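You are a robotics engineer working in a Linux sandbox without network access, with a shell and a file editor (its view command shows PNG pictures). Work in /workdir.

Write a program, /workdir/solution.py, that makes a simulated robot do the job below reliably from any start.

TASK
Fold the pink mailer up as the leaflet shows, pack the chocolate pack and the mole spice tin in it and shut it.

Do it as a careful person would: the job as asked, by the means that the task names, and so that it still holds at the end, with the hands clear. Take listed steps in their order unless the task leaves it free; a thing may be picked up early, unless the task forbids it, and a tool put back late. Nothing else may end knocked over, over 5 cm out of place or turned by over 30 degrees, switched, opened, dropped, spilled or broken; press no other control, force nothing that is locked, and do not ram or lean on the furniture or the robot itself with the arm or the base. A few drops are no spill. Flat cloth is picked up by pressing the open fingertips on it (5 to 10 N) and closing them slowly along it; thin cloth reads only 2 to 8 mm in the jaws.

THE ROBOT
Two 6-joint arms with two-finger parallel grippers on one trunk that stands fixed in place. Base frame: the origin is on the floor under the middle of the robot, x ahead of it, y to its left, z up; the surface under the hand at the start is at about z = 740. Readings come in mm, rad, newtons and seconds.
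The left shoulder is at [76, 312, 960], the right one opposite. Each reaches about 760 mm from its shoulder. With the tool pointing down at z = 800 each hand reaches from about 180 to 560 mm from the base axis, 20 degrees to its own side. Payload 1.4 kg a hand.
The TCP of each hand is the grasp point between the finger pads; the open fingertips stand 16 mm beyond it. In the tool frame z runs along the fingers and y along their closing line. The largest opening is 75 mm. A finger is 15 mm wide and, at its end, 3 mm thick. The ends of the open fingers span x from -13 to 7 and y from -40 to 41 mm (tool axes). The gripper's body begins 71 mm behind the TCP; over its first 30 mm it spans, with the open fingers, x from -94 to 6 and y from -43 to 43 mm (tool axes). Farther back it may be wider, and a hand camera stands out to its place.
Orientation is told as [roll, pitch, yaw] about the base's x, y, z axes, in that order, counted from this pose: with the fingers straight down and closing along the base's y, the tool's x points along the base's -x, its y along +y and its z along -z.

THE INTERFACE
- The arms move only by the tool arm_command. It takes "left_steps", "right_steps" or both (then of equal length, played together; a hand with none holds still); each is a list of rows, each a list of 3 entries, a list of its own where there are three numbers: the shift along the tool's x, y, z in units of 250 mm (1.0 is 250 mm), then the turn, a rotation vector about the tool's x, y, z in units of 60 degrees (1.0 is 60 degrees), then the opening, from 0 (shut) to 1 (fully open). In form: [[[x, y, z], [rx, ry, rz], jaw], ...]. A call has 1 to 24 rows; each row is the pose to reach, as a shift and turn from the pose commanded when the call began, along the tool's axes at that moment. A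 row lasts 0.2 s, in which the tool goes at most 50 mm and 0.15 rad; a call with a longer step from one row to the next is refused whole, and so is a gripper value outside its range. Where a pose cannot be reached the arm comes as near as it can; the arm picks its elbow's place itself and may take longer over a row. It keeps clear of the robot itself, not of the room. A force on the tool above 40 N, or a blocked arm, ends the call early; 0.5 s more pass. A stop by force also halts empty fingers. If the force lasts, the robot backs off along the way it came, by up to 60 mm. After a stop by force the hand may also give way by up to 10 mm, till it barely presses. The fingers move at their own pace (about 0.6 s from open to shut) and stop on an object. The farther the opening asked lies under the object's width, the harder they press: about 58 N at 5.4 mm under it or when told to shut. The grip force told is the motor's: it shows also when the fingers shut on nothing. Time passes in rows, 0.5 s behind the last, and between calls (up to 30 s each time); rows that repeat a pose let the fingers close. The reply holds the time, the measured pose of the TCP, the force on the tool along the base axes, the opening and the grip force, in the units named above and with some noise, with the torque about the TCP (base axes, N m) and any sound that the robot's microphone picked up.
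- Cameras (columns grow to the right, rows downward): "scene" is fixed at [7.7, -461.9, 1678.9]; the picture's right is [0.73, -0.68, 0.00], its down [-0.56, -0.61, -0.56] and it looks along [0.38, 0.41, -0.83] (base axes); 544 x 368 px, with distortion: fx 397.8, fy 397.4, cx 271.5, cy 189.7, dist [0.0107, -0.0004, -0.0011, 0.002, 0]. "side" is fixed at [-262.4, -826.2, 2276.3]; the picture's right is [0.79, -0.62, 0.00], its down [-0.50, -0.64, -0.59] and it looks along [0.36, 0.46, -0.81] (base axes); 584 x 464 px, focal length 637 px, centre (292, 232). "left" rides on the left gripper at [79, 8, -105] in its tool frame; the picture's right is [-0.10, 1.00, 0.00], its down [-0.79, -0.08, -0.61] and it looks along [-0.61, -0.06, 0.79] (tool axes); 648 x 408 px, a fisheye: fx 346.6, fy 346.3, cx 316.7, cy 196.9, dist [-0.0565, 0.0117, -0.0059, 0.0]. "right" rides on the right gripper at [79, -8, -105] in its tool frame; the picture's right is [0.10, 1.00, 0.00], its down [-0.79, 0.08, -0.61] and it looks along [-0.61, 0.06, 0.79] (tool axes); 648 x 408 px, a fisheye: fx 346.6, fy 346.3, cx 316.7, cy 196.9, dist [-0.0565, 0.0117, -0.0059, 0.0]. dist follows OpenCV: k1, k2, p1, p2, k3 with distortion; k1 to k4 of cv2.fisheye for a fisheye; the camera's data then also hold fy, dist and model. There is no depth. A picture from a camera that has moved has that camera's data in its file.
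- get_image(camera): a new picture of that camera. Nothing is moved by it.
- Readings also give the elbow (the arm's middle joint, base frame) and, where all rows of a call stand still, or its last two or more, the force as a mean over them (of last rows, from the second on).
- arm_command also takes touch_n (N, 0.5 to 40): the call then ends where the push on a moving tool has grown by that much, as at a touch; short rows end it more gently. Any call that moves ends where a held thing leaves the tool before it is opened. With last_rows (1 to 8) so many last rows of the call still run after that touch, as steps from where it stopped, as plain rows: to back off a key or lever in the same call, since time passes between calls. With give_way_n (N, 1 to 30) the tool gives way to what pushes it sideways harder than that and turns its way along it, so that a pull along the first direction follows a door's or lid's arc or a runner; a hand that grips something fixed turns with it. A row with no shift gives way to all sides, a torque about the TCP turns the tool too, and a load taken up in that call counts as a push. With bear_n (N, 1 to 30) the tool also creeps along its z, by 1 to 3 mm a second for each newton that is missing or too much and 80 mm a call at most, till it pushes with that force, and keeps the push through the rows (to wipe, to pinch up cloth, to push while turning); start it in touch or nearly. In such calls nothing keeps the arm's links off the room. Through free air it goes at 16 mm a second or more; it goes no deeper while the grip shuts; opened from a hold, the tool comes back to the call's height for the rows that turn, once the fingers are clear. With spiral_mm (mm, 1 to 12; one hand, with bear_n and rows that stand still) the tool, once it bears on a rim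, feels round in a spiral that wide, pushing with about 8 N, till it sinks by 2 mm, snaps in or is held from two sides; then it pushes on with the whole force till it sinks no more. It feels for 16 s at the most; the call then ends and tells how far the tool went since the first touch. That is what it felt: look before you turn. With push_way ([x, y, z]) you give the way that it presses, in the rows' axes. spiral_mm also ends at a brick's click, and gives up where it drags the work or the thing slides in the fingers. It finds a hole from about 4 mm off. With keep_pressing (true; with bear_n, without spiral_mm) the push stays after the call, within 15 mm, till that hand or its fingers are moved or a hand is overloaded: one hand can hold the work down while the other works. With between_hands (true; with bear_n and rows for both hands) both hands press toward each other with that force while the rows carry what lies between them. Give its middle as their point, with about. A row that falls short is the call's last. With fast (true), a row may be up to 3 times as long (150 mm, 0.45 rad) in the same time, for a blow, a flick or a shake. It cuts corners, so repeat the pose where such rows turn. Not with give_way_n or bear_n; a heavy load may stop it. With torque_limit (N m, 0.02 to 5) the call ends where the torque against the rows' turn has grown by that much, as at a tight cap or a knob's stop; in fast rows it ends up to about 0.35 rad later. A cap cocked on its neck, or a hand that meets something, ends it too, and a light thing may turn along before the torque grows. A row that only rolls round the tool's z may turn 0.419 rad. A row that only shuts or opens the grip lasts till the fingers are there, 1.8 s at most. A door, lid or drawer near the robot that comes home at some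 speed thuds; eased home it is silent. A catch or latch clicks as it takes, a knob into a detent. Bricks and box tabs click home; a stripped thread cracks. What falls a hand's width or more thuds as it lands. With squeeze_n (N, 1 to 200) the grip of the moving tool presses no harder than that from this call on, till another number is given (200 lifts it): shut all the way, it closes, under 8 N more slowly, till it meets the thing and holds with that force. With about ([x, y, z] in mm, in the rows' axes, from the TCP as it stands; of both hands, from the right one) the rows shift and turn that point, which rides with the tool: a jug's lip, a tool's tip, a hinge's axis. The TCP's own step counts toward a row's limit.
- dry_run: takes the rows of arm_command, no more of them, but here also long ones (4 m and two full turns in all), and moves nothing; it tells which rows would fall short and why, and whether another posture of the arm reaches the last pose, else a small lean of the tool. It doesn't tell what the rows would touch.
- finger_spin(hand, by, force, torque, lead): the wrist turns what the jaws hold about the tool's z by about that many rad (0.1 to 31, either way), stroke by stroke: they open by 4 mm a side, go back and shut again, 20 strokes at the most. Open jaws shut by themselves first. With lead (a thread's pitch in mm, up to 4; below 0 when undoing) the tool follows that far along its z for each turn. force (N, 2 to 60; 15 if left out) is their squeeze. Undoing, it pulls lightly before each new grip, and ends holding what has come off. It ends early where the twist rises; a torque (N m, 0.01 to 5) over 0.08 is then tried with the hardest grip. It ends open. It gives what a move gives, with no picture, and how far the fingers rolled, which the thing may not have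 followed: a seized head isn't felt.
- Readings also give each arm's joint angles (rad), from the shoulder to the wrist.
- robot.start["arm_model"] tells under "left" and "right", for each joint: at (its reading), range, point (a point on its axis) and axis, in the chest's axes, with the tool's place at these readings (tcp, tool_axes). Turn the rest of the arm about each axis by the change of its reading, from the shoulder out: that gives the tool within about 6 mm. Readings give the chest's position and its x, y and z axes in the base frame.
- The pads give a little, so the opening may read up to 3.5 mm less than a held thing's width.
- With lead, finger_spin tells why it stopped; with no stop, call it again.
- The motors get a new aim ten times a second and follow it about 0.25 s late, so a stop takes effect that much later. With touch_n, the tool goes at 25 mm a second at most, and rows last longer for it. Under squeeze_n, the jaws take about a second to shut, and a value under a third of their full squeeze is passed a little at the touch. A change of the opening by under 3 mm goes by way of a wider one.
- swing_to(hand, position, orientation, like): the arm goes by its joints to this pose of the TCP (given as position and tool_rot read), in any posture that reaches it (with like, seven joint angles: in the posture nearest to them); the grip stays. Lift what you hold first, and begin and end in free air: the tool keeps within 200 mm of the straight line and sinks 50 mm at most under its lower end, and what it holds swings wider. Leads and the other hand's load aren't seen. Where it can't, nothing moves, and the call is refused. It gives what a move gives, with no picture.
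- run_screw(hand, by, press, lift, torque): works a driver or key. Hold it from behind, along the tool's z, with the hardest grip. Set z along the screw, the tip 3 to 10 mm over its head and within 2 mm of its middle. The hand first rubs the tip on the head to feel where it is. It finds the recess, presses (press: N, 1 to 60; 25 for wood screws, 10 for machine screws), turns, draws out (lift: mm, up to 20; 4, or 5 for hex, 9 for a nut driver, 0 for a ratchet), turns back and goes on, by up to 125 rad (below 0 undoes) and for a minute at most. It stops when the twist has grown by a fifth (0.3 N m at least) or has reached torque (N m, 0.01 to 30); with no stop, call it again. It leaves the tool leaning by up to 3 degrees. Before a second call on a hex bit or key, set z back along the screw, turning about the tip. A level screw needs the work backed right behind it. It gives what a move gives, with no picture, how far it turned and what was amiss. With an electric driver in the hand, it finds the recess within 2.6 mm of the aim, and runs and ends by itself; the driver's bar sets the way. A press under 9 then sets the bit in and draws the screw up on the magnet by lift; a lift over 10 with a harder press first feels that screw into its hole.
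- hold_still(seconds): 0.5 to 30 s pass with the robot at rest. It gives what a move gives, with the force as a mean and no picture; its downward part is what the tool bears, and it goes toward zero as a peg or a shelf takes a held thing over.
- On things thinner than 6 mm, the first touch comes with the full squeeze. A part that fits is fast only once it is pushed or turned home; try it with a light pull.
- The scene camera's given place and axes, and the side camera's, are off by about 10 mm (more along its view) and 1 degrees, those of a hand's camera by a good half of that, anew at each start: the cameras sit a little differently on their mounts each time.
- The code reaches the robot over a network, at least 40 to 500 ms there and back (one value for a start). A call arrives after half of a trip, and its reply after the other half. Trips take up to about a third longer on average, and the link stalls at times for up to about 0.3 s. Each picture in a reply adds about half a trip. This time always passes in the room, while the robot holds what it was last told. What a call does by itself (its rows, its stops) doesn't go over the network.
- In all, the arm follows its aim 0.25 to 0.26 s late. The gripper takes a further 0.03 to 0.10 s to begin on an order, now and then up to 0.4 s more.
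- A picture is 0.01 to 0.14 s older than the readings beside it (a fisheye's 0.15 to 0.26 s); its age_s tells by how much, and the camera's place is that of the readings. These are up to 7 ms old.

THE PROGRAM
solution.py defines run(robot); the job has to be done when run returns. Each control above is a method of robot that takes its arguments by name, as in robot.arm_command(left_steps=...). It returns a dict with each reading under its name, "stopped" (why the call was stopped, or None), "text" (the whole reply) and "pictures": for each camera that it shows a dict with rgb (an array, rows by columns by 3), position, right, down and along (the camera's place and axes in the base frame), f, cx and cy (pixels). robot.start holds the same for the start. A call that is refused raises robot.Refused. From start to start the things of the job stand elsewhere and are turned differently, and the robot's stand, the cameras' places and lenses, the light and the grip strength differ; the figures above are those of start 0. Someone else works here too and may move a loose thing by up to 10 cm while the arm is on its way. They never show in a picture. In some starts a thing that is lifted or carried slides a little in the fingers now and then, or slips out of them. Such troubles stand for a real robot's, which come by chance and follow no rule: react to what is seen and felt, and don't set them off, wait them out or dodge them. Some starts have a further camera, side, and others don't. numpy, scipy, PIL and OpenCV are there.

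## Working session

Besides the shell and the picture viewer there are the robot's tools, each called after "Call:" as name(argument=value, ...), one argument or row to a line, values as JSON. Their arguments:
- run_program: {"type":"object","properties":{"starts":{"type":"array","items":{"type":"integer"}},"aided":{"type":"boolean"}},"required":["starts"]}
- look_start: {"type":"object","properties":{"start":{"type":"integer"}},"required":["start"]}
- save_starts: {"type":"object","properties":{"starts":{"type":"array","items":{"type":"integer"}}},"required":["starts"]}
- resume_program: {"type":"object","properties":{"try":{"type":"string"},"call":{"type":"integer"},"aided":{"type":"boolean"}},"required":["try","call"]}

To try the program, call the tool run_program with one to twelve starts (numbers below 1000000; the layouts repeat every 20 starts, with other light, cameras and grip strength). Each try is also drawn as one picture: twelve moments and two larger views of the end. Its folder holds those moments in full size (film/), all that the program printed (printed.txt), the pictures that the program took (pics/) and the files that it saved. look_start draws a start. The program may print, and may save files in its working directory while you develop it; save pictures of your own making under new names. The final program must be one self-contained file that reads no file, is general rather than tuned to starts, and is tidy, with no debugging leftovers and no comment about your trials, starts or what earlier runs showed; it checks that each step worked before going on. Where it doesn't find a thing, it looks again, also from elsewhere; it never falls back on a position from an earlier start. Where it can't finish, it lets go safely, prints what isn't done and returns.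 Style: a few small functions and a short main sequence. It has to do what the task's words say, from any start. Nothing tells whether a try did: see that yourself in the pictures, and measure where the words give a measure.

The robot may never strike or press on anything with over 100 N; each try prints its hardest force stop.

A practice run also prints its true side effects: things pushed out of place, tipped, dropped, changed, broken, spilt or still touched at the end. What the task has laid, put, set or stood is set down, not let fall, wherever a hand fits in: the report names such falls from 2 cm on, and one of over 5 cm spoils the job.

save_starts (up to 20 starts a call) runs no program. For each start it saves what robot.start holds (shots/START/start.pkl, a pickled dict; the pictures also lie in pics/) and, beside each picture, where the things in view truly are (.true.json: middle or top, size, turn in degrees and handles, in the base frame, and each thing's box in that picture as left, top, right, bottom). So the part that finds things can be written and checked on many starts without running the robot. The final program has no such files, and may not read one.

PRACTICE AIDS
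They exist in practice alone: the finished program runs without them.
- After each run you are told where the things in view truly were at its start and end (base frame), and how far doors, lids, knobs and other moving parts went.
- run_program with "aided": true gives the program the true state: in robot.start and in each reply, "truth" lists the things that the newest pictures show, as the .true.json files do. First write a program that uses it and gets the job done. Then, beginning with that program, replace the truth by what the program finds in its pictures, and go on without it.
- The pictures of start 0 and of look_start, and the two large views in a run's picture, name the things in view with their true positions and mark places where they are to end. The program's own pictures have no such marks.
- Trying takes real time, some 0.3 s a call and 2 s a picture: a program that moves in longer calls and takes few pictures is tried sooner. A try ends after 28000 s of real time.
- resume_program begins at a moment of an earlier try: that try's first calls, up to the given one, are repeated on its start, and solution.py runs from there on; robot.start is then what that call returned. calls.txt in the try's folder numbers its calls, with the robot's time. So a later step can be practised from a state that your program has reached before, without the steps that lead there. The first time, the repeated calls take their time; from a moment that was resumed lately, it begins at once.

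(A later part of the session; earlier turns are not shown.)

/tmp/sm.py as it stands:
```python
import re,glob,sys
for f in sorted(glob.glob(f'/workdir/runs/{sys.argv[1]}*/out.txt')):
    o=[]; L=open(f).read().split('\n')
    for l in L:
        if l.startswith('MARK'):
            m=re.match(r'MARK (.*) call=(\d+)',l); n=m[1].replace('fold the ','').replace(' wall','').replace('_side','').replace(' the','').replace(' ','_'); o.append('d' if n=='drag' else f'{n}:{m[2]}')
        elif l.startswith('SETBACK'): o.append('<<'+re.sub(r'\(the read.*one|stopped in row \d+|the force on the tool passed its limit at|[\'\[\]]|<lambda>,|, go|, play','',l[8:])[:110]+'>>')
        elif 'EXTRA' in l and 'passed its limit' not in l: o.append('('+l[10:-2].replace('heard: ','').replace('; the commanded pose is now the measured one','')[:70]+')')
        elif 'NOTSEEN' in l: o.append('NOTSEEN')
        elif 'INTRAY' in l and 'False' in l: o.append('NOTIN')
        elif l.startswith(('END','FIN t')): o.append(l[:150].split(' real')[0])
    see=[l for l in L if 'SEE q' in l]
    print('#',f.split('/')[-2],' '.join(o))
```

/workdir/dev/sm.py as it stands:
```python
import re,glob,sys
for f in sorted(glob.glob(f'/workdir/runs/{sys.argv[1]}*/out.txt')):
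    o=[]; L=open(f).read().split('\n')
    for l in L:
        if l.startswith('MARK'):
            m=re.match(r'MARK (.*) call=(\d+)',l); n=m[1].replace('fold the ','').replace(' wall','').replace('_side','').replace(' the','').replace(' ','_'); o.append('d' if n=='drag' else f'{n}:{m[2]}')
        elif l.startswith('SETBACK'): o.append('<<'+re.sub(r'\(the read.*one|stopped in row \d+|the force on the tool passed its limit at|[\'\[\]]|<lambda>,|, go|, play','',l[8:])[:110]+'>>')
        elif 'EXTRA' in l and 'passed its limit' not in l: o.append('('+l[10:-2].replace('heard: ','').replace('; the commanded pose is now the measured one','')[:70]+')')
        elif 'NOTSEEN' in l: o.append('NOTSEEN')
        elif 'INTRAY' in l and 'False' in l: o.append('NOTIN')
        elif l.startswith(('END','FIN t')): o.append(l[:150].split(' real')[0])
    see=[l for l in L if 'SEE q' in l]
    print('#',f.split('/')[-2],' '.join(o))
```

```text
truly, parts that move: pink mailer left inner wall turns from 90 (shut) to 0 (open) degrees: -0 at the start, -0.1 to 110.2 on the way, 88.9 at the end; pink mailer right inner wall turns from 90 (shut) to 0 (open) degrees: -0 at the start, -0 to 110.2 on the way, 85.4 at the end; pink mailer right front ear turns from 90 (shut) to 0 (open) degrees: -0 at the start, -28.8 to 158.6 on the way, 89.7 at the end; pink mailer left lid wing turns from 90 (shut) to 0 (open) degrees: 0 at the start, -9.3 to 167.4 on the way, 95.7 at the end; pink mailer right wall top turns from 90 (shut) to 0 (open) degrees: -0 at the start, -0 to 94.4 on the way, 93.9 at the end; pink mailer left wall top turns from 90 (shut) to 0 (open) degrees: -0 at the start, -0 to 94.6 on the way, 90.4 at the end; pink mailer left back ear turns from 90 (shut) to 0 (open) degrees: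 0 at the start, -22.9 to 160.4 on the way, 89.5 at the end; pink mailer right outer wall turns from 90 (shut) to 0 (open) degrees: -0 at the start, -0 to 90.5 on the way, 89.6 at the end

start 411: the program ran to its end; ended at 956 s after 525 calls; force stops 1, the hardest at 41 N; side effects: none; picture: runs/081_start411/film.png
truly, at the start (base frame, mm): pink mailer middle [322.0, 79.0, 741.0], turned -65.0 degrees; chocolate pack middle [463.0, 318.0, 750.0], turned -155.0 degrees; pink mailer inside top [325.0, 81.0, 743.0], turned -65.0 degrees; mole spice tin middle [417.0, -225.0, 750.0], turned 126.0 degrees; pink mailer right front ear middle [293.0, -53.0, 741.0], turned to -0.0 degrees (shut 90.0, open 0.0); pink mailer right wall top middle [387.0, -61.0, 741.0], turned to -0.0 degrees (shut 90.0, open 0.0); pink mailer right inner wall middle [402.0, -92.0, 741.0], turned to -0.0 degrees (shut 90.0, open 0.0); pink mailer right outer wall middle [373.0, -29.0, 741.0], turned to -0.0 degrees (shut 90.0, open 0.0); pink mailer left back ear middle [350.0, 211.0, 741.0], turned to 0.0 degrees (shut 90.0, open 0.0); pink mailer front wall middle [247.0, 44.0, 741.0], turned to 0.0 degrees (shut 90.0, open 0.0); pink mailer left outer wall middle [271.0, 188.0, 741.0], turned to -0.0 degrees (shut 90.0, open 0.0); pink mailer right back ear middle [441.0, 17.0, 741.0], turned to 0.0 degrees (shut 90.0, open 0.0); pink mailer left wall top middle [256.0, 220.0, 741.0], turned to -0.0 degrees (shut 90.0, open 0.0); pink mailer left inner wall middle [242.0, 250.0, 741.0], turned to -0.0 degrees (shut 90.0, open 0.0); pink mailer left lid wing middle [428.0, 240.0, 741.0], turned to 0.0 degrees (shut 90.0, open 0.0); pink mailer back wall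 middle [397.0, 115.0, 741.0], turned to -0.0 degrees (shut 90.0, open 0.0)
truly, at the end (base frame, mm): pink mailer middle [397.0, 11.0, 741.0], turned -89.0 degrees; chocolate pack middle [405.0, 12.0, 753.0], turned 91.0 degrees; pink mailer inside top [401.0, 11.0, 743.0], turned -89.0 degrees; mole spice tin middle [396.0, 11.0, 773.0], turned 112.0 degrees; pink mailer left wall top middle [395.0, 96.0, 804.0], turned to 93.0 degrees (shut 90.0, open 0.0); pink mailer right wall top middle [399.0, -74.0, 804.0], turned to 93.9 degrees (shut 90.0, open 0.0); pink mailer left front ear middle [363.0, 95.0, 773.0], turned to 89.4 degrees (shut 90.0, open 0.0); pink mailer right front ear middle [368.0, -75.0, 773.0], turned to 89.7 degrees (shut 90.0, open 0.0); pink mailer left outer wall middle [395.0, 99.0, 773.0], turned to 89.6 degrees (shut 90.0, open 0.0); pink mailer left lid wing middle [397.0, 88.0, 779.0], turned to 89.4 degrees (shut 90.0, open 0.0); pink mailer right outer wall middle [399.0, -78.0, 773.0], turned to 89.6 degrees (shut 90.0, open 0.0); pink mailer left inner wall middle [395.0, 92.0, 773.0], turned to 86.3 degrees (shut 90.0, open 0.0); pink mailer right lid wing middle [400.0, -65.0, 779.0], turned to 91.9 degrees (shut 90.0, open 0.0); pink mailer right inner wall middle [399.0, -71.0, 773.0], turned to 85.4 degrees (shut 90.0, open 0.0); pink mailer left back ear middle [423.0, 97.0, 771.0], turned to 89.5 degrees (shut 90.0, open 0.0); pink mailer right back ear middle [428.0, -74.0, 771.0], turned to 89.5 degrees (shut 90.0, open 0.0)
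truly, parts that move: pink mailer right front ear turns from 90 (shut) to 0 (open) degrees: -0 at the start, -27.9 to 162.8 on the way, 89.7 at the end; pink mailer right wall top turns from 90 (shut) to 0 (open) degrees: -0 at the start, -0 to 96.3 on the way, 93.9 at the end; pink mailer right inner wall turns from 90 (shut) to 0 (open) degrees: -0 at the start, -0 to 100.5 on the way, 85.4 at the end; pink mailer right outer wall turns from 90 (shut) to 0 (open) degrees: -0 at the start, -0 to 90.5 on the way, 89.6 at the end; pink mailer left back ear turns from 90 (shut) to 0 (open) degrees: 0 at the start, -24.5 to 159.4 on the way, 89.5 at the end; pink mailer front wall turns from 90 (shut) to 0 (open) degrees: 0 at the start, 0 to 147 on the way, 85 at the end; pink mailer left outer wall turns from 90 (shut) to 0 (open) degrees: -0 at the start, -1.2 to 90.4 on the way, 89.6 at the end; pink mailer right back ear turns from 90 (shut) to 0 (open) degrees: 0 at the start, -10.4 to 161.4 on the way, 89.5 at the end

start 412: the program ran to its end; ended at 1093 s after 621 calls; force stops 3, the hardest at 43 N; side effects: none; picture: runs/081_start412/film.png
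truly, at the start (base frame, mm): pink mailer middle [298.0, 223.0, 741.0], turned -63.0 degrees; chocolate pack middle [495.0, 452.0, 750.0], turned 172.0 degrees; pink mailer inside top [302.0, 225.0, 743.0], turned -63.0 degrees; mole spice tin middle [416.0, -69.0, 750.0], turned 97.0 degrees; pink mailer left inner wall middle [214.0, 392.0, 741.0], turned to -0.0 degrees (shut 90.0, open 0.0); pink mailer left back ear middle [323.0, 356.0, 741.0], turned to 0.0 degrees (shut 90.0, open 0.0); pink mailer left wall top middle [229.0, 362.0, 741.0], turned to -0.0 degrees (shut 90.0, open 0.0); pink mailer left outer wall middle [245.0, 331.0, 741.0], turned to -0.0 degrees (shut 90.0, open 0.0); pink mailer right front ear middle [273.0, 91.0, 741.0], turned to -0.0 degrees (shut 90.0, open 0.0); pink mailer left lid wing middle [401.0, 386.0, 741.0], turned to 0.0 degrees (shut 90.0, open 0.0); pink mailer right wall top middle [368.0, 85.0, 741.0], turned to -0.0 degrees (shut 90.0, open 0.0); pink mailer right inner wall middle [383.0, 55.0, 741.0], turned to -0.0 degrees (shut 90.0, open 0.0); pink mailer right outer wall middle [352.0, 116.0, 741.0], turned to -0.0 degrees (shut 90.0, open 0.0); pink mailer left front ear middle [177.0, 283.0, 741.0], turned to -0.0 degrees (shut 90.0, open 0.0); pink mailer back wall middle [373.0, 261.0, 741.0], turned to -0.0 degrees (shut 90.0, open 0.0); pink mailer front wall middle [224.0, 186.0, 741.0], turned to 0.0 degrees (shut 90.0, open 0.0)
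truly, at the end (base frame, mm): pink mailer middle [410.0, 11.0, 741.0], turned -89.0 degrees; chocolate pack middle [417.0, 13.0, 753.0], turned 92.0 degrees; pink mailer inside top [414.0, 11.0, 743.0], turned -89.0 degrees; mole spice tin middle [407.0, 11.0, 773.0], turned 60.0 degrees; pink mailer left wall top middle [408.0, 96.0, 805.0], turned to 89.9 degrees (shut 90.0, open 0.0); pink mailer right wall top middle [412.0, -74.0, 804.0], turned to 93.9 degrees (shut 90.0, open 0.0); pink mailer left front ear middle [376.0, 95.0, 773.0], turned to 89.4 degrees (shut 90.0, open 0.0); pink mailer right front ear middle [380.0, -75.0, 773.0], turned to 89.4 degrees (shut 90.0, open 0.0); pink mailer left outer wall middle [408.0, 99.0, 773.0], turned to 89.6 degrees (shut 90.0, open 0.0); pink mailer right outer wall middle [412.0, -78.0, 773.0], turned to 89.6 degrees (shut 90.0, open 0.0); pink mailer left lid wing middle [409.0, 86.0, 779.0], turned to 94.3 degrees (shut 90.0, open 0.0); pink mailer right lid wing middle [413.0, -66.0, 779.0], turned to 90.3 degrees (shut 90.0, open 0.0); pink mailer left inner wall middle [408.0, 92.0, 774.0], turned to 89.4 degrees (shut 90.0, open 0.0); pink mailer right inner wall middle [411.0, -71.0, 773.0], turned to 85.4 degrees (shut 90.0, open 0.0); pink mailer left back ear middle [436.0, 97.0, 771.0], turned to 89.5 degrees (shut 90.0, open 0.0); pink mailer right back ear middle [440.0, -74.0, 771.0], turned to 89.5 degrees (shut 90.0, open 0.0)
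truly, parts that move: pink mailer left inner wall turns from 90 (shut) to 0 (open) degrees: -0 at the start, -0.1 to 113.2 on the way, 89.4 at the end; pink mailer left back ear turns from 90 (shut) to 0 (open) degrees: 0 at the start, -24 to 162.3 on the way, 89.5 at the end; pink mailer left wall top turns from 90 (shut) to 0 (open) degrees: -0 at the start, -0 to 92.6 on the way, 89.9 at the end; pink mailer left outer wall turns from 90 (shut) to 0 (open) degrees: -0 at the start, -1.3 to 90.4 on the way, 89.6 at the end; pink mailer right front ear turns from 90 (shut) to 0 (open) degrees: -0 at the start, -33 to 162.8 on the way, 89.4 at the end; pink mailer left lid wing turns from 90 (shut) to 0 (open) degrees: 0 at the start, -9.6 to 161.7 on the way, 94.3 at the end; pink mailer right wall top turns from 90 (shut) to 0 (open) degrees: -0 at the start, -0 to 94.3 on the way, 93.9 at the end; pink mailer right inner wall turns from 90 (shut) to 0 (open) degrees: -0 at the start, -0.2 to 110.6 on the way, 85.4 at the end

start 414: the program ran to its end; ended at 1062 s after 529 calls; force stops 0; side effects: none; picture: runs/081_start414/film.png
truly, at the start (base frame, mm): pink mailer middle [340.0, 68.0, 741.0], turned -91.0 degrees; chocolate pack middle [599.0, 175.0, 750.0], turned -7.0 degrees; pink mailer inside top [344.0, 68.0, 743.0], turned -91.0 degrees; mole spice tin middle [492.0, -245.0, 750.0], turned 40.0 degrees; pink mailer left outer wall middle [342.0, 188.0, 741.0], turned to -0.0 degrees (shut 90.0, open 0.0); pink mailer left wall top middle [343.0, 223.0, 741.0], turned to -0.0 degrees (shut 90.0, open 0.0); pink mailer left inner wall middle [343.0, 257.0, 741.0], turned to -0.0 degrees (shut 90.0, open 0.0);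 pink mailer left back ear middle [424.0, 174.0, 741.0], turned to 0.0 degrees (shut 90.0, open 0.0); pink mailer left front ear middle [260.0, 177.0, 741.0], turned to -0.0 degrees (shut 90.0, open 0.0); pink mailer back wall middle [423.0, 66.0, 741.0], turned to -0.0 degrees (shut 90.0, open 0.0); pink mailer front wall middle [258.0, 69.0, 741.0], turned to 0.0 degrees (shut 90.0, open 0.0); pink mailer left lid wing middle [506.0, 165.0, 741.0], turned to 0.0 degrees (shut 90.0, open 0.0); pink mailer lid middle [505.0, 65.0, 741.0], turned to -0.0 degrees (shut 90.0, open 0.0); pink mailer right outer wall middle [338.0, -52.0, 741.0], turned to -0.0 degrees (shut 90.0, open 0.0); pink mailer right back ear middle [420.0, -41.0, 741.0], turned to 0.0 degrees (shut 90.0, open 0.0); pink mailer right front ear middle [257.0, -38.0, 741.0], turned to -0.0 degrees (shut 90.0, open 0.0)
truly, at the end (base frame, mm): pink mailer middle [397.0, 3.0, 741.0], turned -91.0 degrees; chocolate pack middle [403.0, 1.0, 753.0], turned -91.0 degrees; pink mailer inside top [401.0, 3.0, 743.0], turned -91.0 degrees; mole spice tin middle [399.0, 3.0, 773.0], turned 27.0 degrees; pink mailer left wall top middle [398.0, 88.0, 804.0], turned to 92.4 degrees (shut 90.0, open 0.0); pink mailer right wall top middle [396.0, -82.0, 804.0], turned to 93.9 degrees (shut 90.0, open 0.0); pink mailer right front ear middle [364.0, -82.0, 773.0], turned to 89.4 degrees (shut 90.0, open 0.0); pink mailer left front ear middle [367.0, 89.0, 773.0], turned to 89.4 degrees (shut 90.0, open 0.0); pink mailer left outer wall middle [398.0, 92.0, 773.0], turned to 89.6 degrees (shut 90.0, open 0.0); pink mailer right outer wall middle [396.0, -86.0, 773.0], turned to 89.6 degrees (shut 90.0,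 open 0.0); pink mailer left lid wing middle [400.0, 79.0, 779.0], turned to 91.2 degrees (shut 90.0, open 0.0); pink mailer right lid wing middle [397.0, -74.0, 779.0], turned to 91.1 degrees (shut 90.0, open 0.0); pink mailer left inner wall middle [398.0, 84.0, 774.0], turned to 87.0 degrees (shut 90.0, open 0.0); pink mailer right inner wall middle [396.0, -78.0, 773.0], turned to 85.4 degrees (shut 90.0, open 0.0); pink mailer left back ear middle [427.0, 88.0, 771.0], turned to 89.5 degrees (shut 90.0, open 0.0); pink mailer right back ear middle [424.0, -83.0, 771.0], turned to 89.5 degrees (shut 90.0, open 0.0)
truly, parts that move: pink mailer left outer wall turns from 90 (shut) to 0 (open) degrees: -0 at the start, -1.4 to 90.5 on the way, 89.6 at the end; pink mailer left wall top turns from 90 (shut) to 0 (open) degrees: -0 at the start, -0 to 94.7 on the way, 92.4 at the end; pink mailer left inner wall turns from 90 (shut) to 0 (open) degrees: -0 at the start, -0.1 to 110.1 on the way, 87 at the end; pink mailer left back ear turns from 90 (shut) to 0 (open) degrees: 0 at the start, -23.9 to 156.9 on the way, 89.5 at the end; pink mailer left front ear turns from 90 (shut) to 0 (open) degrees: -0 at the start, -27.9 to 155.2 on the way, 89.4 at the end; pink mailer back wall turns from 90 (shut) to 0 (open) degrees: -0 at the start, -0 to 145 on the way, 91.2 at the end; pink mailer front wall turns from 90 (shut) to 0 (open) degrees: 0 at the start, 0 to 146.7 on the way, 85.3 at the end; pink mailer left lid wing turns from 90 (shut) to 0 (open) degrees: 0 at the start, -8.8 to 155.3 on the way, 91.2 at the end

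start 416: the program ran to its end; ended at 1018 s after 570 calls; force stops 0; side effects: none; picture: runs/081_start416/film.png
truly, at the start (base frame, mm): pink mailer middle [317.0, 11.0, 741.0], turned -82.0 degrees; chocolate pack middle [565.0, 230.0, 750.0], turned 110.0 degrees; pink mailer inside top [321.0, 11.0, 743.0], turned -82.0 degrees; mole spice tin middle [509.0, -176.0, 750.0], turned 52.0 degrees; pink mailer right inner wall middle [344.0, -176.0, 741.0], turned to -0.0 degrees (shut 90.0, open 0.0); pink mailer left inner wall middle [291.0, 198.0, 741.0], turned to -0.0 degrees (shut 90.0, open 0.0); pink mailer right wall top middle [339.0, -142.0, 741.0], turned to -0.0 degrees (shut 90.0, open 0.0); pink mailer left wall top middle [295.0, 164.0, 741.0], turned to -0.0 degrees (shut 90.0, open 0.0); pink mailer right front ear middle [252.0, -107.0, 741.0], turned to -0.0 degrees (shut 90.0, open 0.0); pink mailer right outer wall middle [334.0, -108.0, 741.0], turned to -0.0 degrees (shut 90.0, open 0.0)
truly, at the end (base frame, mm): pink mailer middle [406.0, -4.0, 741.0], turned -91.0 degrees; chocolate pack middle [414.0, -1.0, 753.0], turned 88.0 degrees; pink mailer inside top [410.0, -4.0, 743.0], turned -91.0 degrees; mole spice tin middle [409.0, -4.0, 773.0], turned 31.0 degrees; pink mailer left wall top middle [408.0, 81.0, 804.0], turned to 93.2 degrees (shut 90.0, open 0.0); pink mailer right wall top middle [404.0, -89.0, 804.0], turned to 94.0 degrees (shut 90.0, open 0.0); pink mailer left front ear middle [376.0, 82.0, 773.0], turned to 89.4 degrees (shut 90.0, open 0.0); pink mailer right front ear middle [372.0, -88.0, 773.0], turned to 89.8 degrees (shut 90.0, open 0.0); pink mailer left outer wall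 middle [408.0, 85.0, 773.0], turned to 89.6 degrees (shut 90.0, open 0.0); pink mailer right outer wall middle [404.0, -92.0, 773.0], turned to 89.6 degrees (shut 90.0, open 0.0); pink mailer left lid wing middle [409.0, 73.0, 779.0], turned to 90.5 degrees (shut 90.0, open 0.0); pink mailer right lid wing middle [406.0, -80.0, 779.0], turned to 91.1 degrees (shut 90.0, open 0.0); pink mailer left inner wall middle [408.0, 78.0, 773.0], turned to 86.2 degrees (shut 90.0, open 0.0); pink mailer right inner wall middle [404.0, -85.0, 773.0], turned to 85.4 degrees (shut 90.0, open 0.0); pink mailer left back ear middle [436.0, 81.0, 771.0], turned to 89.5 degrees (shut 90.0, open 0.0); pink mailer right back ear middle [432.0, -89.0, 771.0], turned to 89.9 degrees (shut 90.0, open 0.0)
truly, parts that move: pink mailer right inner wall turns from 90 (shut) to 0 (open) degrees: -0 at the start, -1.6 to 103.6 on the way, 85.4 at the end; pink mailer left inner wall turns from 90 (shut) to 0 (open) degrees: -0 at the start, -1.6 to 98.6 on the way, 86.2 at the end; pink mailer right wall top turns from 90 (shut) to 0 (open) degrees: -0 at the start, -0 to 95.2 on the way, 94 at the end; pink mailer left wall top turns from 90 (shut) to 0 (open) degrees: -0 at the start, -0 to 96.9 on the way, 93.2 at the end; pink mailer right front ear turns from 90 (shut) to 0 (open) degrees: -0 at the start, -27.9 to 155.8 on the way, 89.8 at the end; pink mailer right outer wall turns from 90 (shut) to 0 (open) degrees: -0 at the start, -0 to 90.5 on the way, 89.6 at the end; pink mailer left outer wall turns from 90 (shut) to 0 (open) degrees: -0 at the start, -1.4 to 90.5 on the way, 89.6 at the end; pink mailer left front ear turns from 90 (shut) to 0 (open) degrees: -0 at the start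, -27.9 to 159.9 on the way, 89.4 at the end

start 417: the program ran to its end; ended at 919 s after 502 calls; force stops 0; side effects: none; picture: runs/081_start417/film.png
truly, at the start (base frame, mm): pink mailer middle [377.0, 90.0, 741.0], turned -78.0 degrees; chocolate pack middle [558.0, 370.0, 750.0], turned -118.0 degrees; pink mailer inside top [381.0, 91.0, 743.0], turned -78.0 degrees; mole spice tin middle [464.0, -211.0, 750.0], turned 14.0 degrees; pink mailer right front ear middle [319.0, -32.0, 741.0], turned to -0.0 degrees (shut 90.0, open 0.0); pink mailer right outer wall middle [402.0, -27.0, 741.0], turned to -0.0 degrees (shut 90.0, open 0.0); pink mailer right wall top middle [409.0, -61.0, 741.0], turned to -0.0 degrees (shut 90.0, open 0.0); pink mailer front wall middle [296.0, 73.0, 741.0], turned to 0.0 degrees (shut 90.0, open 0.0); pink mailer right inner wall middle [416.0, -94.0, 741.0], turned to -0.0 degrees (shut 90.0, open 0.0); pink mailer right back ear middle [479.0, 2.0, 741.0], turned to 0.0 degrees (shut 90.0, open 0.0); pink mailer left front ear middle [275.0, 179.0, 741.0], turned to -0.0 degrees (shut 90.0, open 0.0); pink mailer left inner wall middle [338.0, 275.0, 741.0], turned to -0.0 degrees (shut 90.0, open 0.0); pink mailer back wall middle [458.0, 108.0, 741.0], turned to -0.0 degrees (shut 90.0, open 0.0); pink mailer left outer wall middle [352.0, 208.0, 741.0], turned to -0.0 degrees (shut 90.0, open 0.0); pink mailer left wall top middle [345.0, 242.0, 741.0], turned to -0.0 degrees (shut 90.0, open 0.0); pink mailer right lid wing middle [558.0, 26.0, 741.0], turned to 0.0 degrees (shut 90.0, open 0.0)
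truly, at the end (base frame, mm): pink mailer middle [403.0, 9.0, 741.0], turned -89.0 degrees; chocolate pack middle [411.0, 9.0, 753.0], turned 91.0 degrees; pink mailer inside top [407.0, 9.0, 743.0], turned -89.0 degrees; mole spice tin middle [409.0, 11.0, 773.0], turned -2.0 degrees; pink mailer left wall top middle [402.0, 94.0, 804.0], turned to 91.0 degrees (shut 90.0, open 0.0); pink mailer right wall top middle [405.0, -77.0, 804.0], turned to 94.0 degrees (shut 90.0, open 0.0); pink mailer left front ear middle [370.0, 93.0, 773.0], turned to 89.4 degrees (shut 90.0, open 0.0); pink mailer right front ear middle [374.0, -77.0, 773.0], turned to 89.4 degrees (shut 90.0, open 0.0); pink mailer left outer wall middle [402.0, 97.0, 773.0], turned to 89.6 degrees (shut 90.0, open 0.0); pink mailer right outer wall middle [405.0, -80.0, 773.0], turned to 89.6 degrees (shut 90.0, open 0.0); pink mailer left lid wing middle [403.0, 86.0, 779.0], turned to 89.1 degrees (shut 90.0, open 0.0); pink mailer right lid wing middle [407.0, -68.0, 779.0], turned to 91.1 degrees (shut 90.0, open 0.0); pink mailer left inner wall middle [402.0, 90.0, 774.0], turned to 88.3 degrees (shut 90.0, open 0.0); pink mailer right inner wall middle [405.0, -73.0, 773.0], turned to 85.4 degrees (shut 90.0, open 0.0); pink mailer left back ear middle [430.0, 94.0, 771.0], turned to 89.5 degrees (shut 90.0, open 0.0); pink mailer right back ear middle [434.0, -76.0, 771.0], turned to 89.5 degrees (shut 90.0, open 0.0)
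truly, parts that move: pink mailer right front ear turns from 90 (shut) to 0 (open) degrees: -0 at the start, -28.5 to 162.1 on the way, 89.4 at the end; pink mailer right outer wall turns from 90 (shut) to 0 (open) degrees: -0 at the start, -0 to 90.5 on the way, 89.6 at the end; pink mailer right wall top turns from 90 (shut) to 0 (open) degrees: -0 at the start, -0 to 95.6 on the way, 94 at the end; pink mailer front wall turns from 90 (shut) to 0 (open) degrees: 0 at the start, 0 to 147.3 on the way, 85 at the end; pink mailer right inner wall turns from 90 (shut) to 0 (open) degrees: -0 at the start, -0 to 110.8 on the way, 85.4 at the end; pink mailer right back ear turns from 90 (shut) to 0 (open) degrees: 0 at the start, -10.9 to 156.1 on the way, 89.5 at the end; pink mailer left front ear turns from 90 (shut) to 0 (open) degrees: -0 at the start, -28.6 to 156.7 on the way, 89.4 at the end; pink mailer left inner wall turns from 90 (shut) to 0 (open) degrees: -0 at the start, -0.1 to 109.9 on the way, 88.3 at the end

start 418: the program ran to its end; ended at 1049 s after 576 calls; force stops 0; side effects: none; picture: runs/081_start418/film.png
truly, at the start (base frame, mm): pink mailer middle [309.0, 75.0, 741.0], turned -103.0 degrees; chocolate pack middle [464.0, 222.0, 750.0], turned -88.0 degrees; pink mailer inside top [313.0, 74.0, 743.0], turned -103.0 degrees; mole spice tin middle [475.0, -247.0, 750.0], turned -95.0 degrees; pink mailer left front ear middle [253.0, 198.0, 741.0], turned to -0.0 degrees (shut 90.0, open 0.0); pink mailer left outer wall middle [335.0, 192.0, 741.0], turned to -0.0 degrees (shut 90.0, open 0.0); pink mailer left wall top middle [343.0, 226.0, 741.0], turned to -0.0 degrees (shut 90.0, open 0.0);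 pink mailer front wall middle [228.0, 94.0, 741.0], turned to 0.0 degrees (shut 90.0, open 0.0); pink mailer left inner wall middle [351.0, 259.0, 741.0], turned to -0.0 degrees (shut 90.0, open 0.0); pink mailer left back ear middle [412.0, 162.0, 741.0], turned to 0.0 degrees (shut 90.0, open 0.0); pink mailer back wall middle [390.0, 57.0, 741.0], turned to -0.0 degrees (shut 90.0, open 0.0); pink mailer right front ear middle [205.0, -11.0, 741.0], turned to -0.0 degrees (shut 90.0, open 0.0); pink mailer left lid wing middle [491.0, 137.0, 741.0], turned to 0.0 degrees (shut 90.0, open 0.0); pink mailer right outer wall middle [282.0, -42.0, 741.0], turned to -0.0 degrees (shut 90.0, open 0.0); pink mailer lid middle [469.0, 39.0, 741.0], turned to -0.0 degrees (shut 90.0, open 0.0); pink mailer right back ear middle [365.0, -48.0, 741.0], turned to 0.0 degrees (shut 90.0, open 0.0)
truly, at the end (base frame, mm): pink mailer middle [415.0, 13.0, 741.0], turned -91.0 degrees; chocolate pack middle [423.0, 16.0, 753.0], turned -92.0 degrees; pink mailer inside top [419.0, 13.0, 743.0], turned -91.0 degrees; pink mailer right wall top middle [413.0, -72.0, 804.0], turned to 93.9 degrees (shut 90.0, open 0.0); pink mailer left wall top middle [416.0, 99.0, 804.0], turned to 92.4 degrees (shut 90.0, open 0.0); pink mailer right front ear middle [381.0, -71.0, 773.0], turned to 89.8 degrees (shut 90.0, open 0.0); pink mailer left front ear middle [385.0, 99.0, 773.0], turned to 89.4 degrees (shut 90.0, open 0.0); pink mailer right outer wall middle [413.0, -75.0, 773.0], turned to 89.6 degrees (shut 90.0, open 0.0); pink mailer left outer wall middle [416.0, 102.0, 773.0], turned to 89.6 degrees (shut 90.0, open 0.0); pink mailer right lid wing middle [415.0, -60.0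, 779.0], turned to 99.0 degrees (shut 90.0, open 0.0); pink mailer right inner wall middle [413.0, -68.0, 773.0], turned to 85.4 degrees (shut 90.0, open 0.0); pink mailer left lid wing middle [417.0, 91.0, 779.0], turned to 89.0 degrees (shut 90.0, open 0.0); pink mailer left inner wall middle [416.0, 95.0, 774.0], turned to 86.9 degrees (shut 90.0, open 0.0); pink mailer right back ear middle [441.0, -72.0, 771.0], turned to 89.6 degrees (shut 90.0, open 0.0); pink mailer left back ear middle [444.0, 98.0, 771.0], turned to 89.5 degrees (shut 90.0, open 0.0); pink mailer lid middle [415.0, 13.0, 802.0], turned to 91.4 degrees (shut 90.0, open 0.0)
truly, parts that move: pink mailer left front ear turns from 90 (shut) to 0 (open) degrees: -0 at the start, -30.4 to 155.5 on the way, 89.4 at the end; pink mailer left outer wall turns from 90 (shut) to 0 (open) degrees: -0 at the start, -1.4 to 90.5 on the way, 89.6 at the end; pink mailer left wall top turns from 90 (shut) to 0 (open) degrees: -0 at the start, -0 to 93.7 on the way, 92.4 at the end; pink mailer front wall turns from 90 (shut) to 0 (open) degrees: 0 at the start, 0 to 147.7 on the way, 85 at the end; pink mailer left inner wall turns from 90 (shut) to 0 (open) degrees: -0 at the start, -0 to 107.4 on the way, 86.9 at the end; pink mailer left back ear turns from 90 (shut) to 0 (open) degrees: 0 at the start, -23.5 to 159.4 on the way, 89.5 at the end; pink mailer back wall turns from 90 (shut) to 0 (open) degrees: -0 at the start, -0 to 144.9 on the way, 91.2 at the end; pink mailer right front ear turns from 90 (shut) to 0 (open) degrees: -0 at the start, -30.4 to 164 on the way, 89.8 at the end
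```

```bash
cd /workdir && python3 dev/sm.py 081; for f in runs/081_*/out.txt; do grep SEE $f | tail -1 | cut -c1-220; done
```

```text
# 081_start206 park:34 park:52 d << (left hand):  40 N  <lambda>, drag, play>> d d d lift_back:135 d back_up:164 d lift_front:192 << (right hand):  40 N  <lambda>, start_front_wall, go, play>> front_up:218 d left_ears_in:243 right_ears_in:273 start:303 d roll:322 (click) seat:362 start:371 d start:391 roll:404 seat:430 d pack:445 pack:465 left_wing:485 left_wing:504 d right_wing:530 d flap:556 shut_lid:571 end:589 FIN t=1301
# 081_start210 park:34 d lift_back:93 d back_up:121 d lift_front:149 front_up:172 d left_ears_in:198 right_ears_in:228 start:258 roll:270 (click) d seat:319 start:328 roll:340 (click) seat:364 d pack:379 pack:400 left_wing:420 right_wing:439 flap:458 shut_lid:474 end:492 FIN t=874
# 081_start213 park:37 d lift_back:96 d back_up:125 d lift_front:153 front_up:176 d left_ears_in:202 right_ears_in:232 start:262 d roll:281 (click) seat:320 start:329 d roll:348 (click) seat:372 d pack:389 pack:408 left_wing:427 d left_wing:453 right_wing:472 d flap:498 shut_lid:514 end:533 FIN t=962
# 081_start215 park:37 park:55 d d d lift_back:129 d back_up:158 d lift_front:186 front_up:209 d left_ears_in:235 right_ears_in:265 << (left hand):  40 N  <lambda>, fold_ears, hold, go, play>> right_ears_in:274 start:306 roll:318 (click) d seat:364 start:372 roll:385 (click) seat:409 d pack:426 pack:445 left_wing:464 d left_wing:490 d right_wing:516 flap:535 shut_lid:550 end:569 FIN t=1006
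# 081_start401 park:34 park:55 d lift_back:116 d d back_up:151 d lift_front:179 front_up:202 d left_ears_in:228 right_ears_in:258 d start:295 roll:307 (click) d seat:353 start:362 roll:374 seat:400 d pack:416 pack:435 left_wing:455 d right_wing:481 flap:500 shut_lid:515 end:533 FIN t=921
# 081_start409 park:34 park:52 d lift_back:113 d back_up:141 d lift_front:169 front_up:192 d left_ears_in:218 right_ears_in:248 start:278 roll:290 (click) d seat:346 start:354 roll:366 (click) seat:396 d pack:411 pack:430 left_wing:449 d left_wing:475 right_wing:494 d flap:520 shut_lid:536 end:554 FIN t=965
# 081_start411 park:34 park:52 d d lift_back:118 d back_up:146 d lift_front:174 front_up:197 d left_ears_in:223 right_ears_in:253 d start:290 roll:302 d seat:350 start:358 roll:370 (click) seat:394 d pack:409 pack:428 left_wing:447 right_wing:466 d flap:492 shut_lid:507 end:525 FIN t=956
# 081_start412 park:34 d d lift_back:101 d back_up:129 d lift_front:157 front_up:180 d left_ears_in:206 right_ears_in:236 start:266 d roll:285 roll:335 d roll:391 seat:431 start:439 d roll:458 (click) seat:489 d pack:505 pack:524 left_wing:543 right_wing:562 d flap:588 shut_lid:603 end:621 FIN t=1092
# 081_start414 park:34 park:55 d lift_back:114 d back_up:143 d lift_front:171 front_up:194 d left_ears_in:220 right_ears_in:250 start:280 d roll:300 (click) seat:339 start:348 roll:360 (click) d seat:391 d pack:407 pack:426 left_wing:447 right_wing:466 d flap:492 shut_lid:507 end:529 FIN t=1061
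# 081_start416 park:34 park:54 d lift_back:113 d back_up:141 d lift_front:169 front_up:192 d left_ears_in:218 d right_ears_in:255 start:285 start:297 d start:317 roll:329 (click) d seat:375 start:383 start:395 roll:407 (click) d seat:438 d pack:453 pack:472 left_wing:491 right_wing:510 d flap:536 shut_lid:551 end:570 FIN t=1018
# 081_start417 park:34 d lift_back:93 d back_up:121 d lift_front:149 front_up:172 d left_ears_in:198 right_ears_in:228 d start:265 roll:277 (click) seat:316 d start:331 roll:343 (click) seat:370 d pack:385 pack:405 left_wing:424 right_wing:443 d flap:469 shut_lid:484 end:502 FIN t=918
# 081_start418 park:34 park:52 d lift_back:112 d d back_up:147 d lift_front:175 front_up:198 d left_ears_in:224 right_ears_in:254 d start:291 roll:303 (click) d seat:349 start:357 start:369 d roll:388 (click) seat:415 d pack:430 pack:451 left_wing:470 d right_wing:496 d right_wing:522 flap:541 shut_lid:557 end:576 FIN t=1049
  SEE q=0.66 cpu=0.8 at 404.2,3.2,-0.3 err 1.1,-0.9,0.4 FW=84 BW=92 lid=97(+5) TF=110(+22) LFE=90 LBE=90 LLW=96 LOW=90 LWT=90(-3) LIW=90(+4) RFE=90 RBE=90 RLW=91 ROW=90 RWT=90(-4) RIW=90(+4)
  SEE q=0.65 cpu=0.8 at 409.4,1.8,0.9 err 1.8,0.2,0.1 FW=84 BW=91 lid=143(+52) TF=88 LFE=90 LBE=90 LLW=87(-2) LOW=90 LWT=90(-3) LIW=90(+4) RFE=90 RBE=90 RLW=94 ROW=90 RWT=90(-4) RIW=90(+5)
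  SEE q=0.66 cpu=0.8 at 402.4,2.3,0.7 err 2.2,0.3,-0.2 FW=84 BW=92 lid=97(+5) TF=112(+24) LFE=90 LBE=90 LLW=96 LOW=90 LWT=90(-3) LIW=90(+3) RFE=90 RBE=90 RLW=90 ROW=90 RWT=90(-4) RIW=90(+5)
  SEE q=0.69 cpu=0.9 at 411.0,7.9,0.3 err 1.9,0.9,-0.3 FW=84 BW=92 lid=95(+3) TF=148(+60) LFE=90 LBE=90 LLW=94 LOW=90 LWT=90(-2) LIW=90(+3) RFE=90 RBE=90 RLW=89 ROW=90 RWT=90(-4) RIW=90(+5)
  SEE q=0.69 cpu=0.9 at 409.5,7.1,0.2 err 1.7,1.2,0.5 FW=85 BW=92 lid=94(+3) TF=120(+32) LFE=90 LBE=90 LLW=89 LOW=90 LWT=90(-3) LIW=90(+3) RFE=90 RBE=90 RLW=91 ROW=90 RWT=90(-4) RIW=90(+5)
  SEE q=0.68 cpu=0.8 at 401.8,0.4,-0.1 err 1.7,0.1,0.6 FW=85 BW=92 lid=94(+3) TF=120(+32) LFE=90 LBE=90 LLW=96 LOW=90 LWT=90 LIW=90 RFE=90 RBE=90 RLW=88 ROW=90 RWT=90(-4) RIW=90(+5)
  SEE q=0.67 cpu=0.8 at 404.7,1.4,0.7 err 2.4,-0.2,0.7 FW=84 BW=91 lid=97(+5) TF=114(+26) LFE=90 LBE=90 LLW=89 LOW=90 LWT=90(-3) LIW=90(+4) RFE=90 RBE=90 RLW=92 ROW=90 RWT=90(-4) RIW=90(+5)
  SEE q=0.68 cpu=0.8 at 401.5,4.5,0.3 err 1.5,0.8,0.6 FW=85 BW=92 lid=95(+4) TF=114(+26) LFE=90 LBE=90 LLW=94 LOW=90 LWT=90 LIW=90 RFE=90 RBE=90 RLW=90 ROW=90 RWT=90(-4) RIW=90(+5)
  SEE q=0.71 cpu=0.8 at 398.4,3.0,-1.1 err 0.9,0.3,0.5 FW=85 BW=92 lid=95(+4) TF=112(+24) LFE=90 LBE=90 LLW=91 LOW=90 LWT=90(-2) LIW=90(+3) RFE=90 RBE=90 RLW=91 ROW=90 RWT=90(-4) RIW=90(+5)
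  SEE q=0.67 cpu=0.8 at 405.0,3.8,-0.3 err 1.5,0.3,-0.7 FW=84 BW=92 lid=96(+4) TF=112(+24) LFE=90 LBE=90 LLW=90 LOW=90 LWT=90(-3) LIW=90(+4) RFE=90 RBE=90 RLW=91 ROW=90 RWT=90(-4) RIW=90(+5)
  SEE q=0.65 cpu=0.8 at 403.8,1.6,-0.0 err 2.5,-0.2,0.1 FW=84 BW=92 lid=94(+2) TF=112(+24) LFE=90 LBE=90 LLW=89 LOW=90 LWT=90 LIW=90(+2) RFE=90 RBE=90 RLW=90 ROW=90 RWT=90(-4) RIW=90(+5)
  SEE q=0.70 cpu=0.8 at 412.1,2.8,-2.4 err 1.6,0.4,0.3 FW=84 BW=90 lid=141(+50) TF=88 LFE=90 LBE=90 LLW=88 LOW=90 LWT=90(-2) LIW=90(+3) RFE=90 RBE=90 RLW=99 ROW=90 RWT=90(-4) RIW=90(+5)
```

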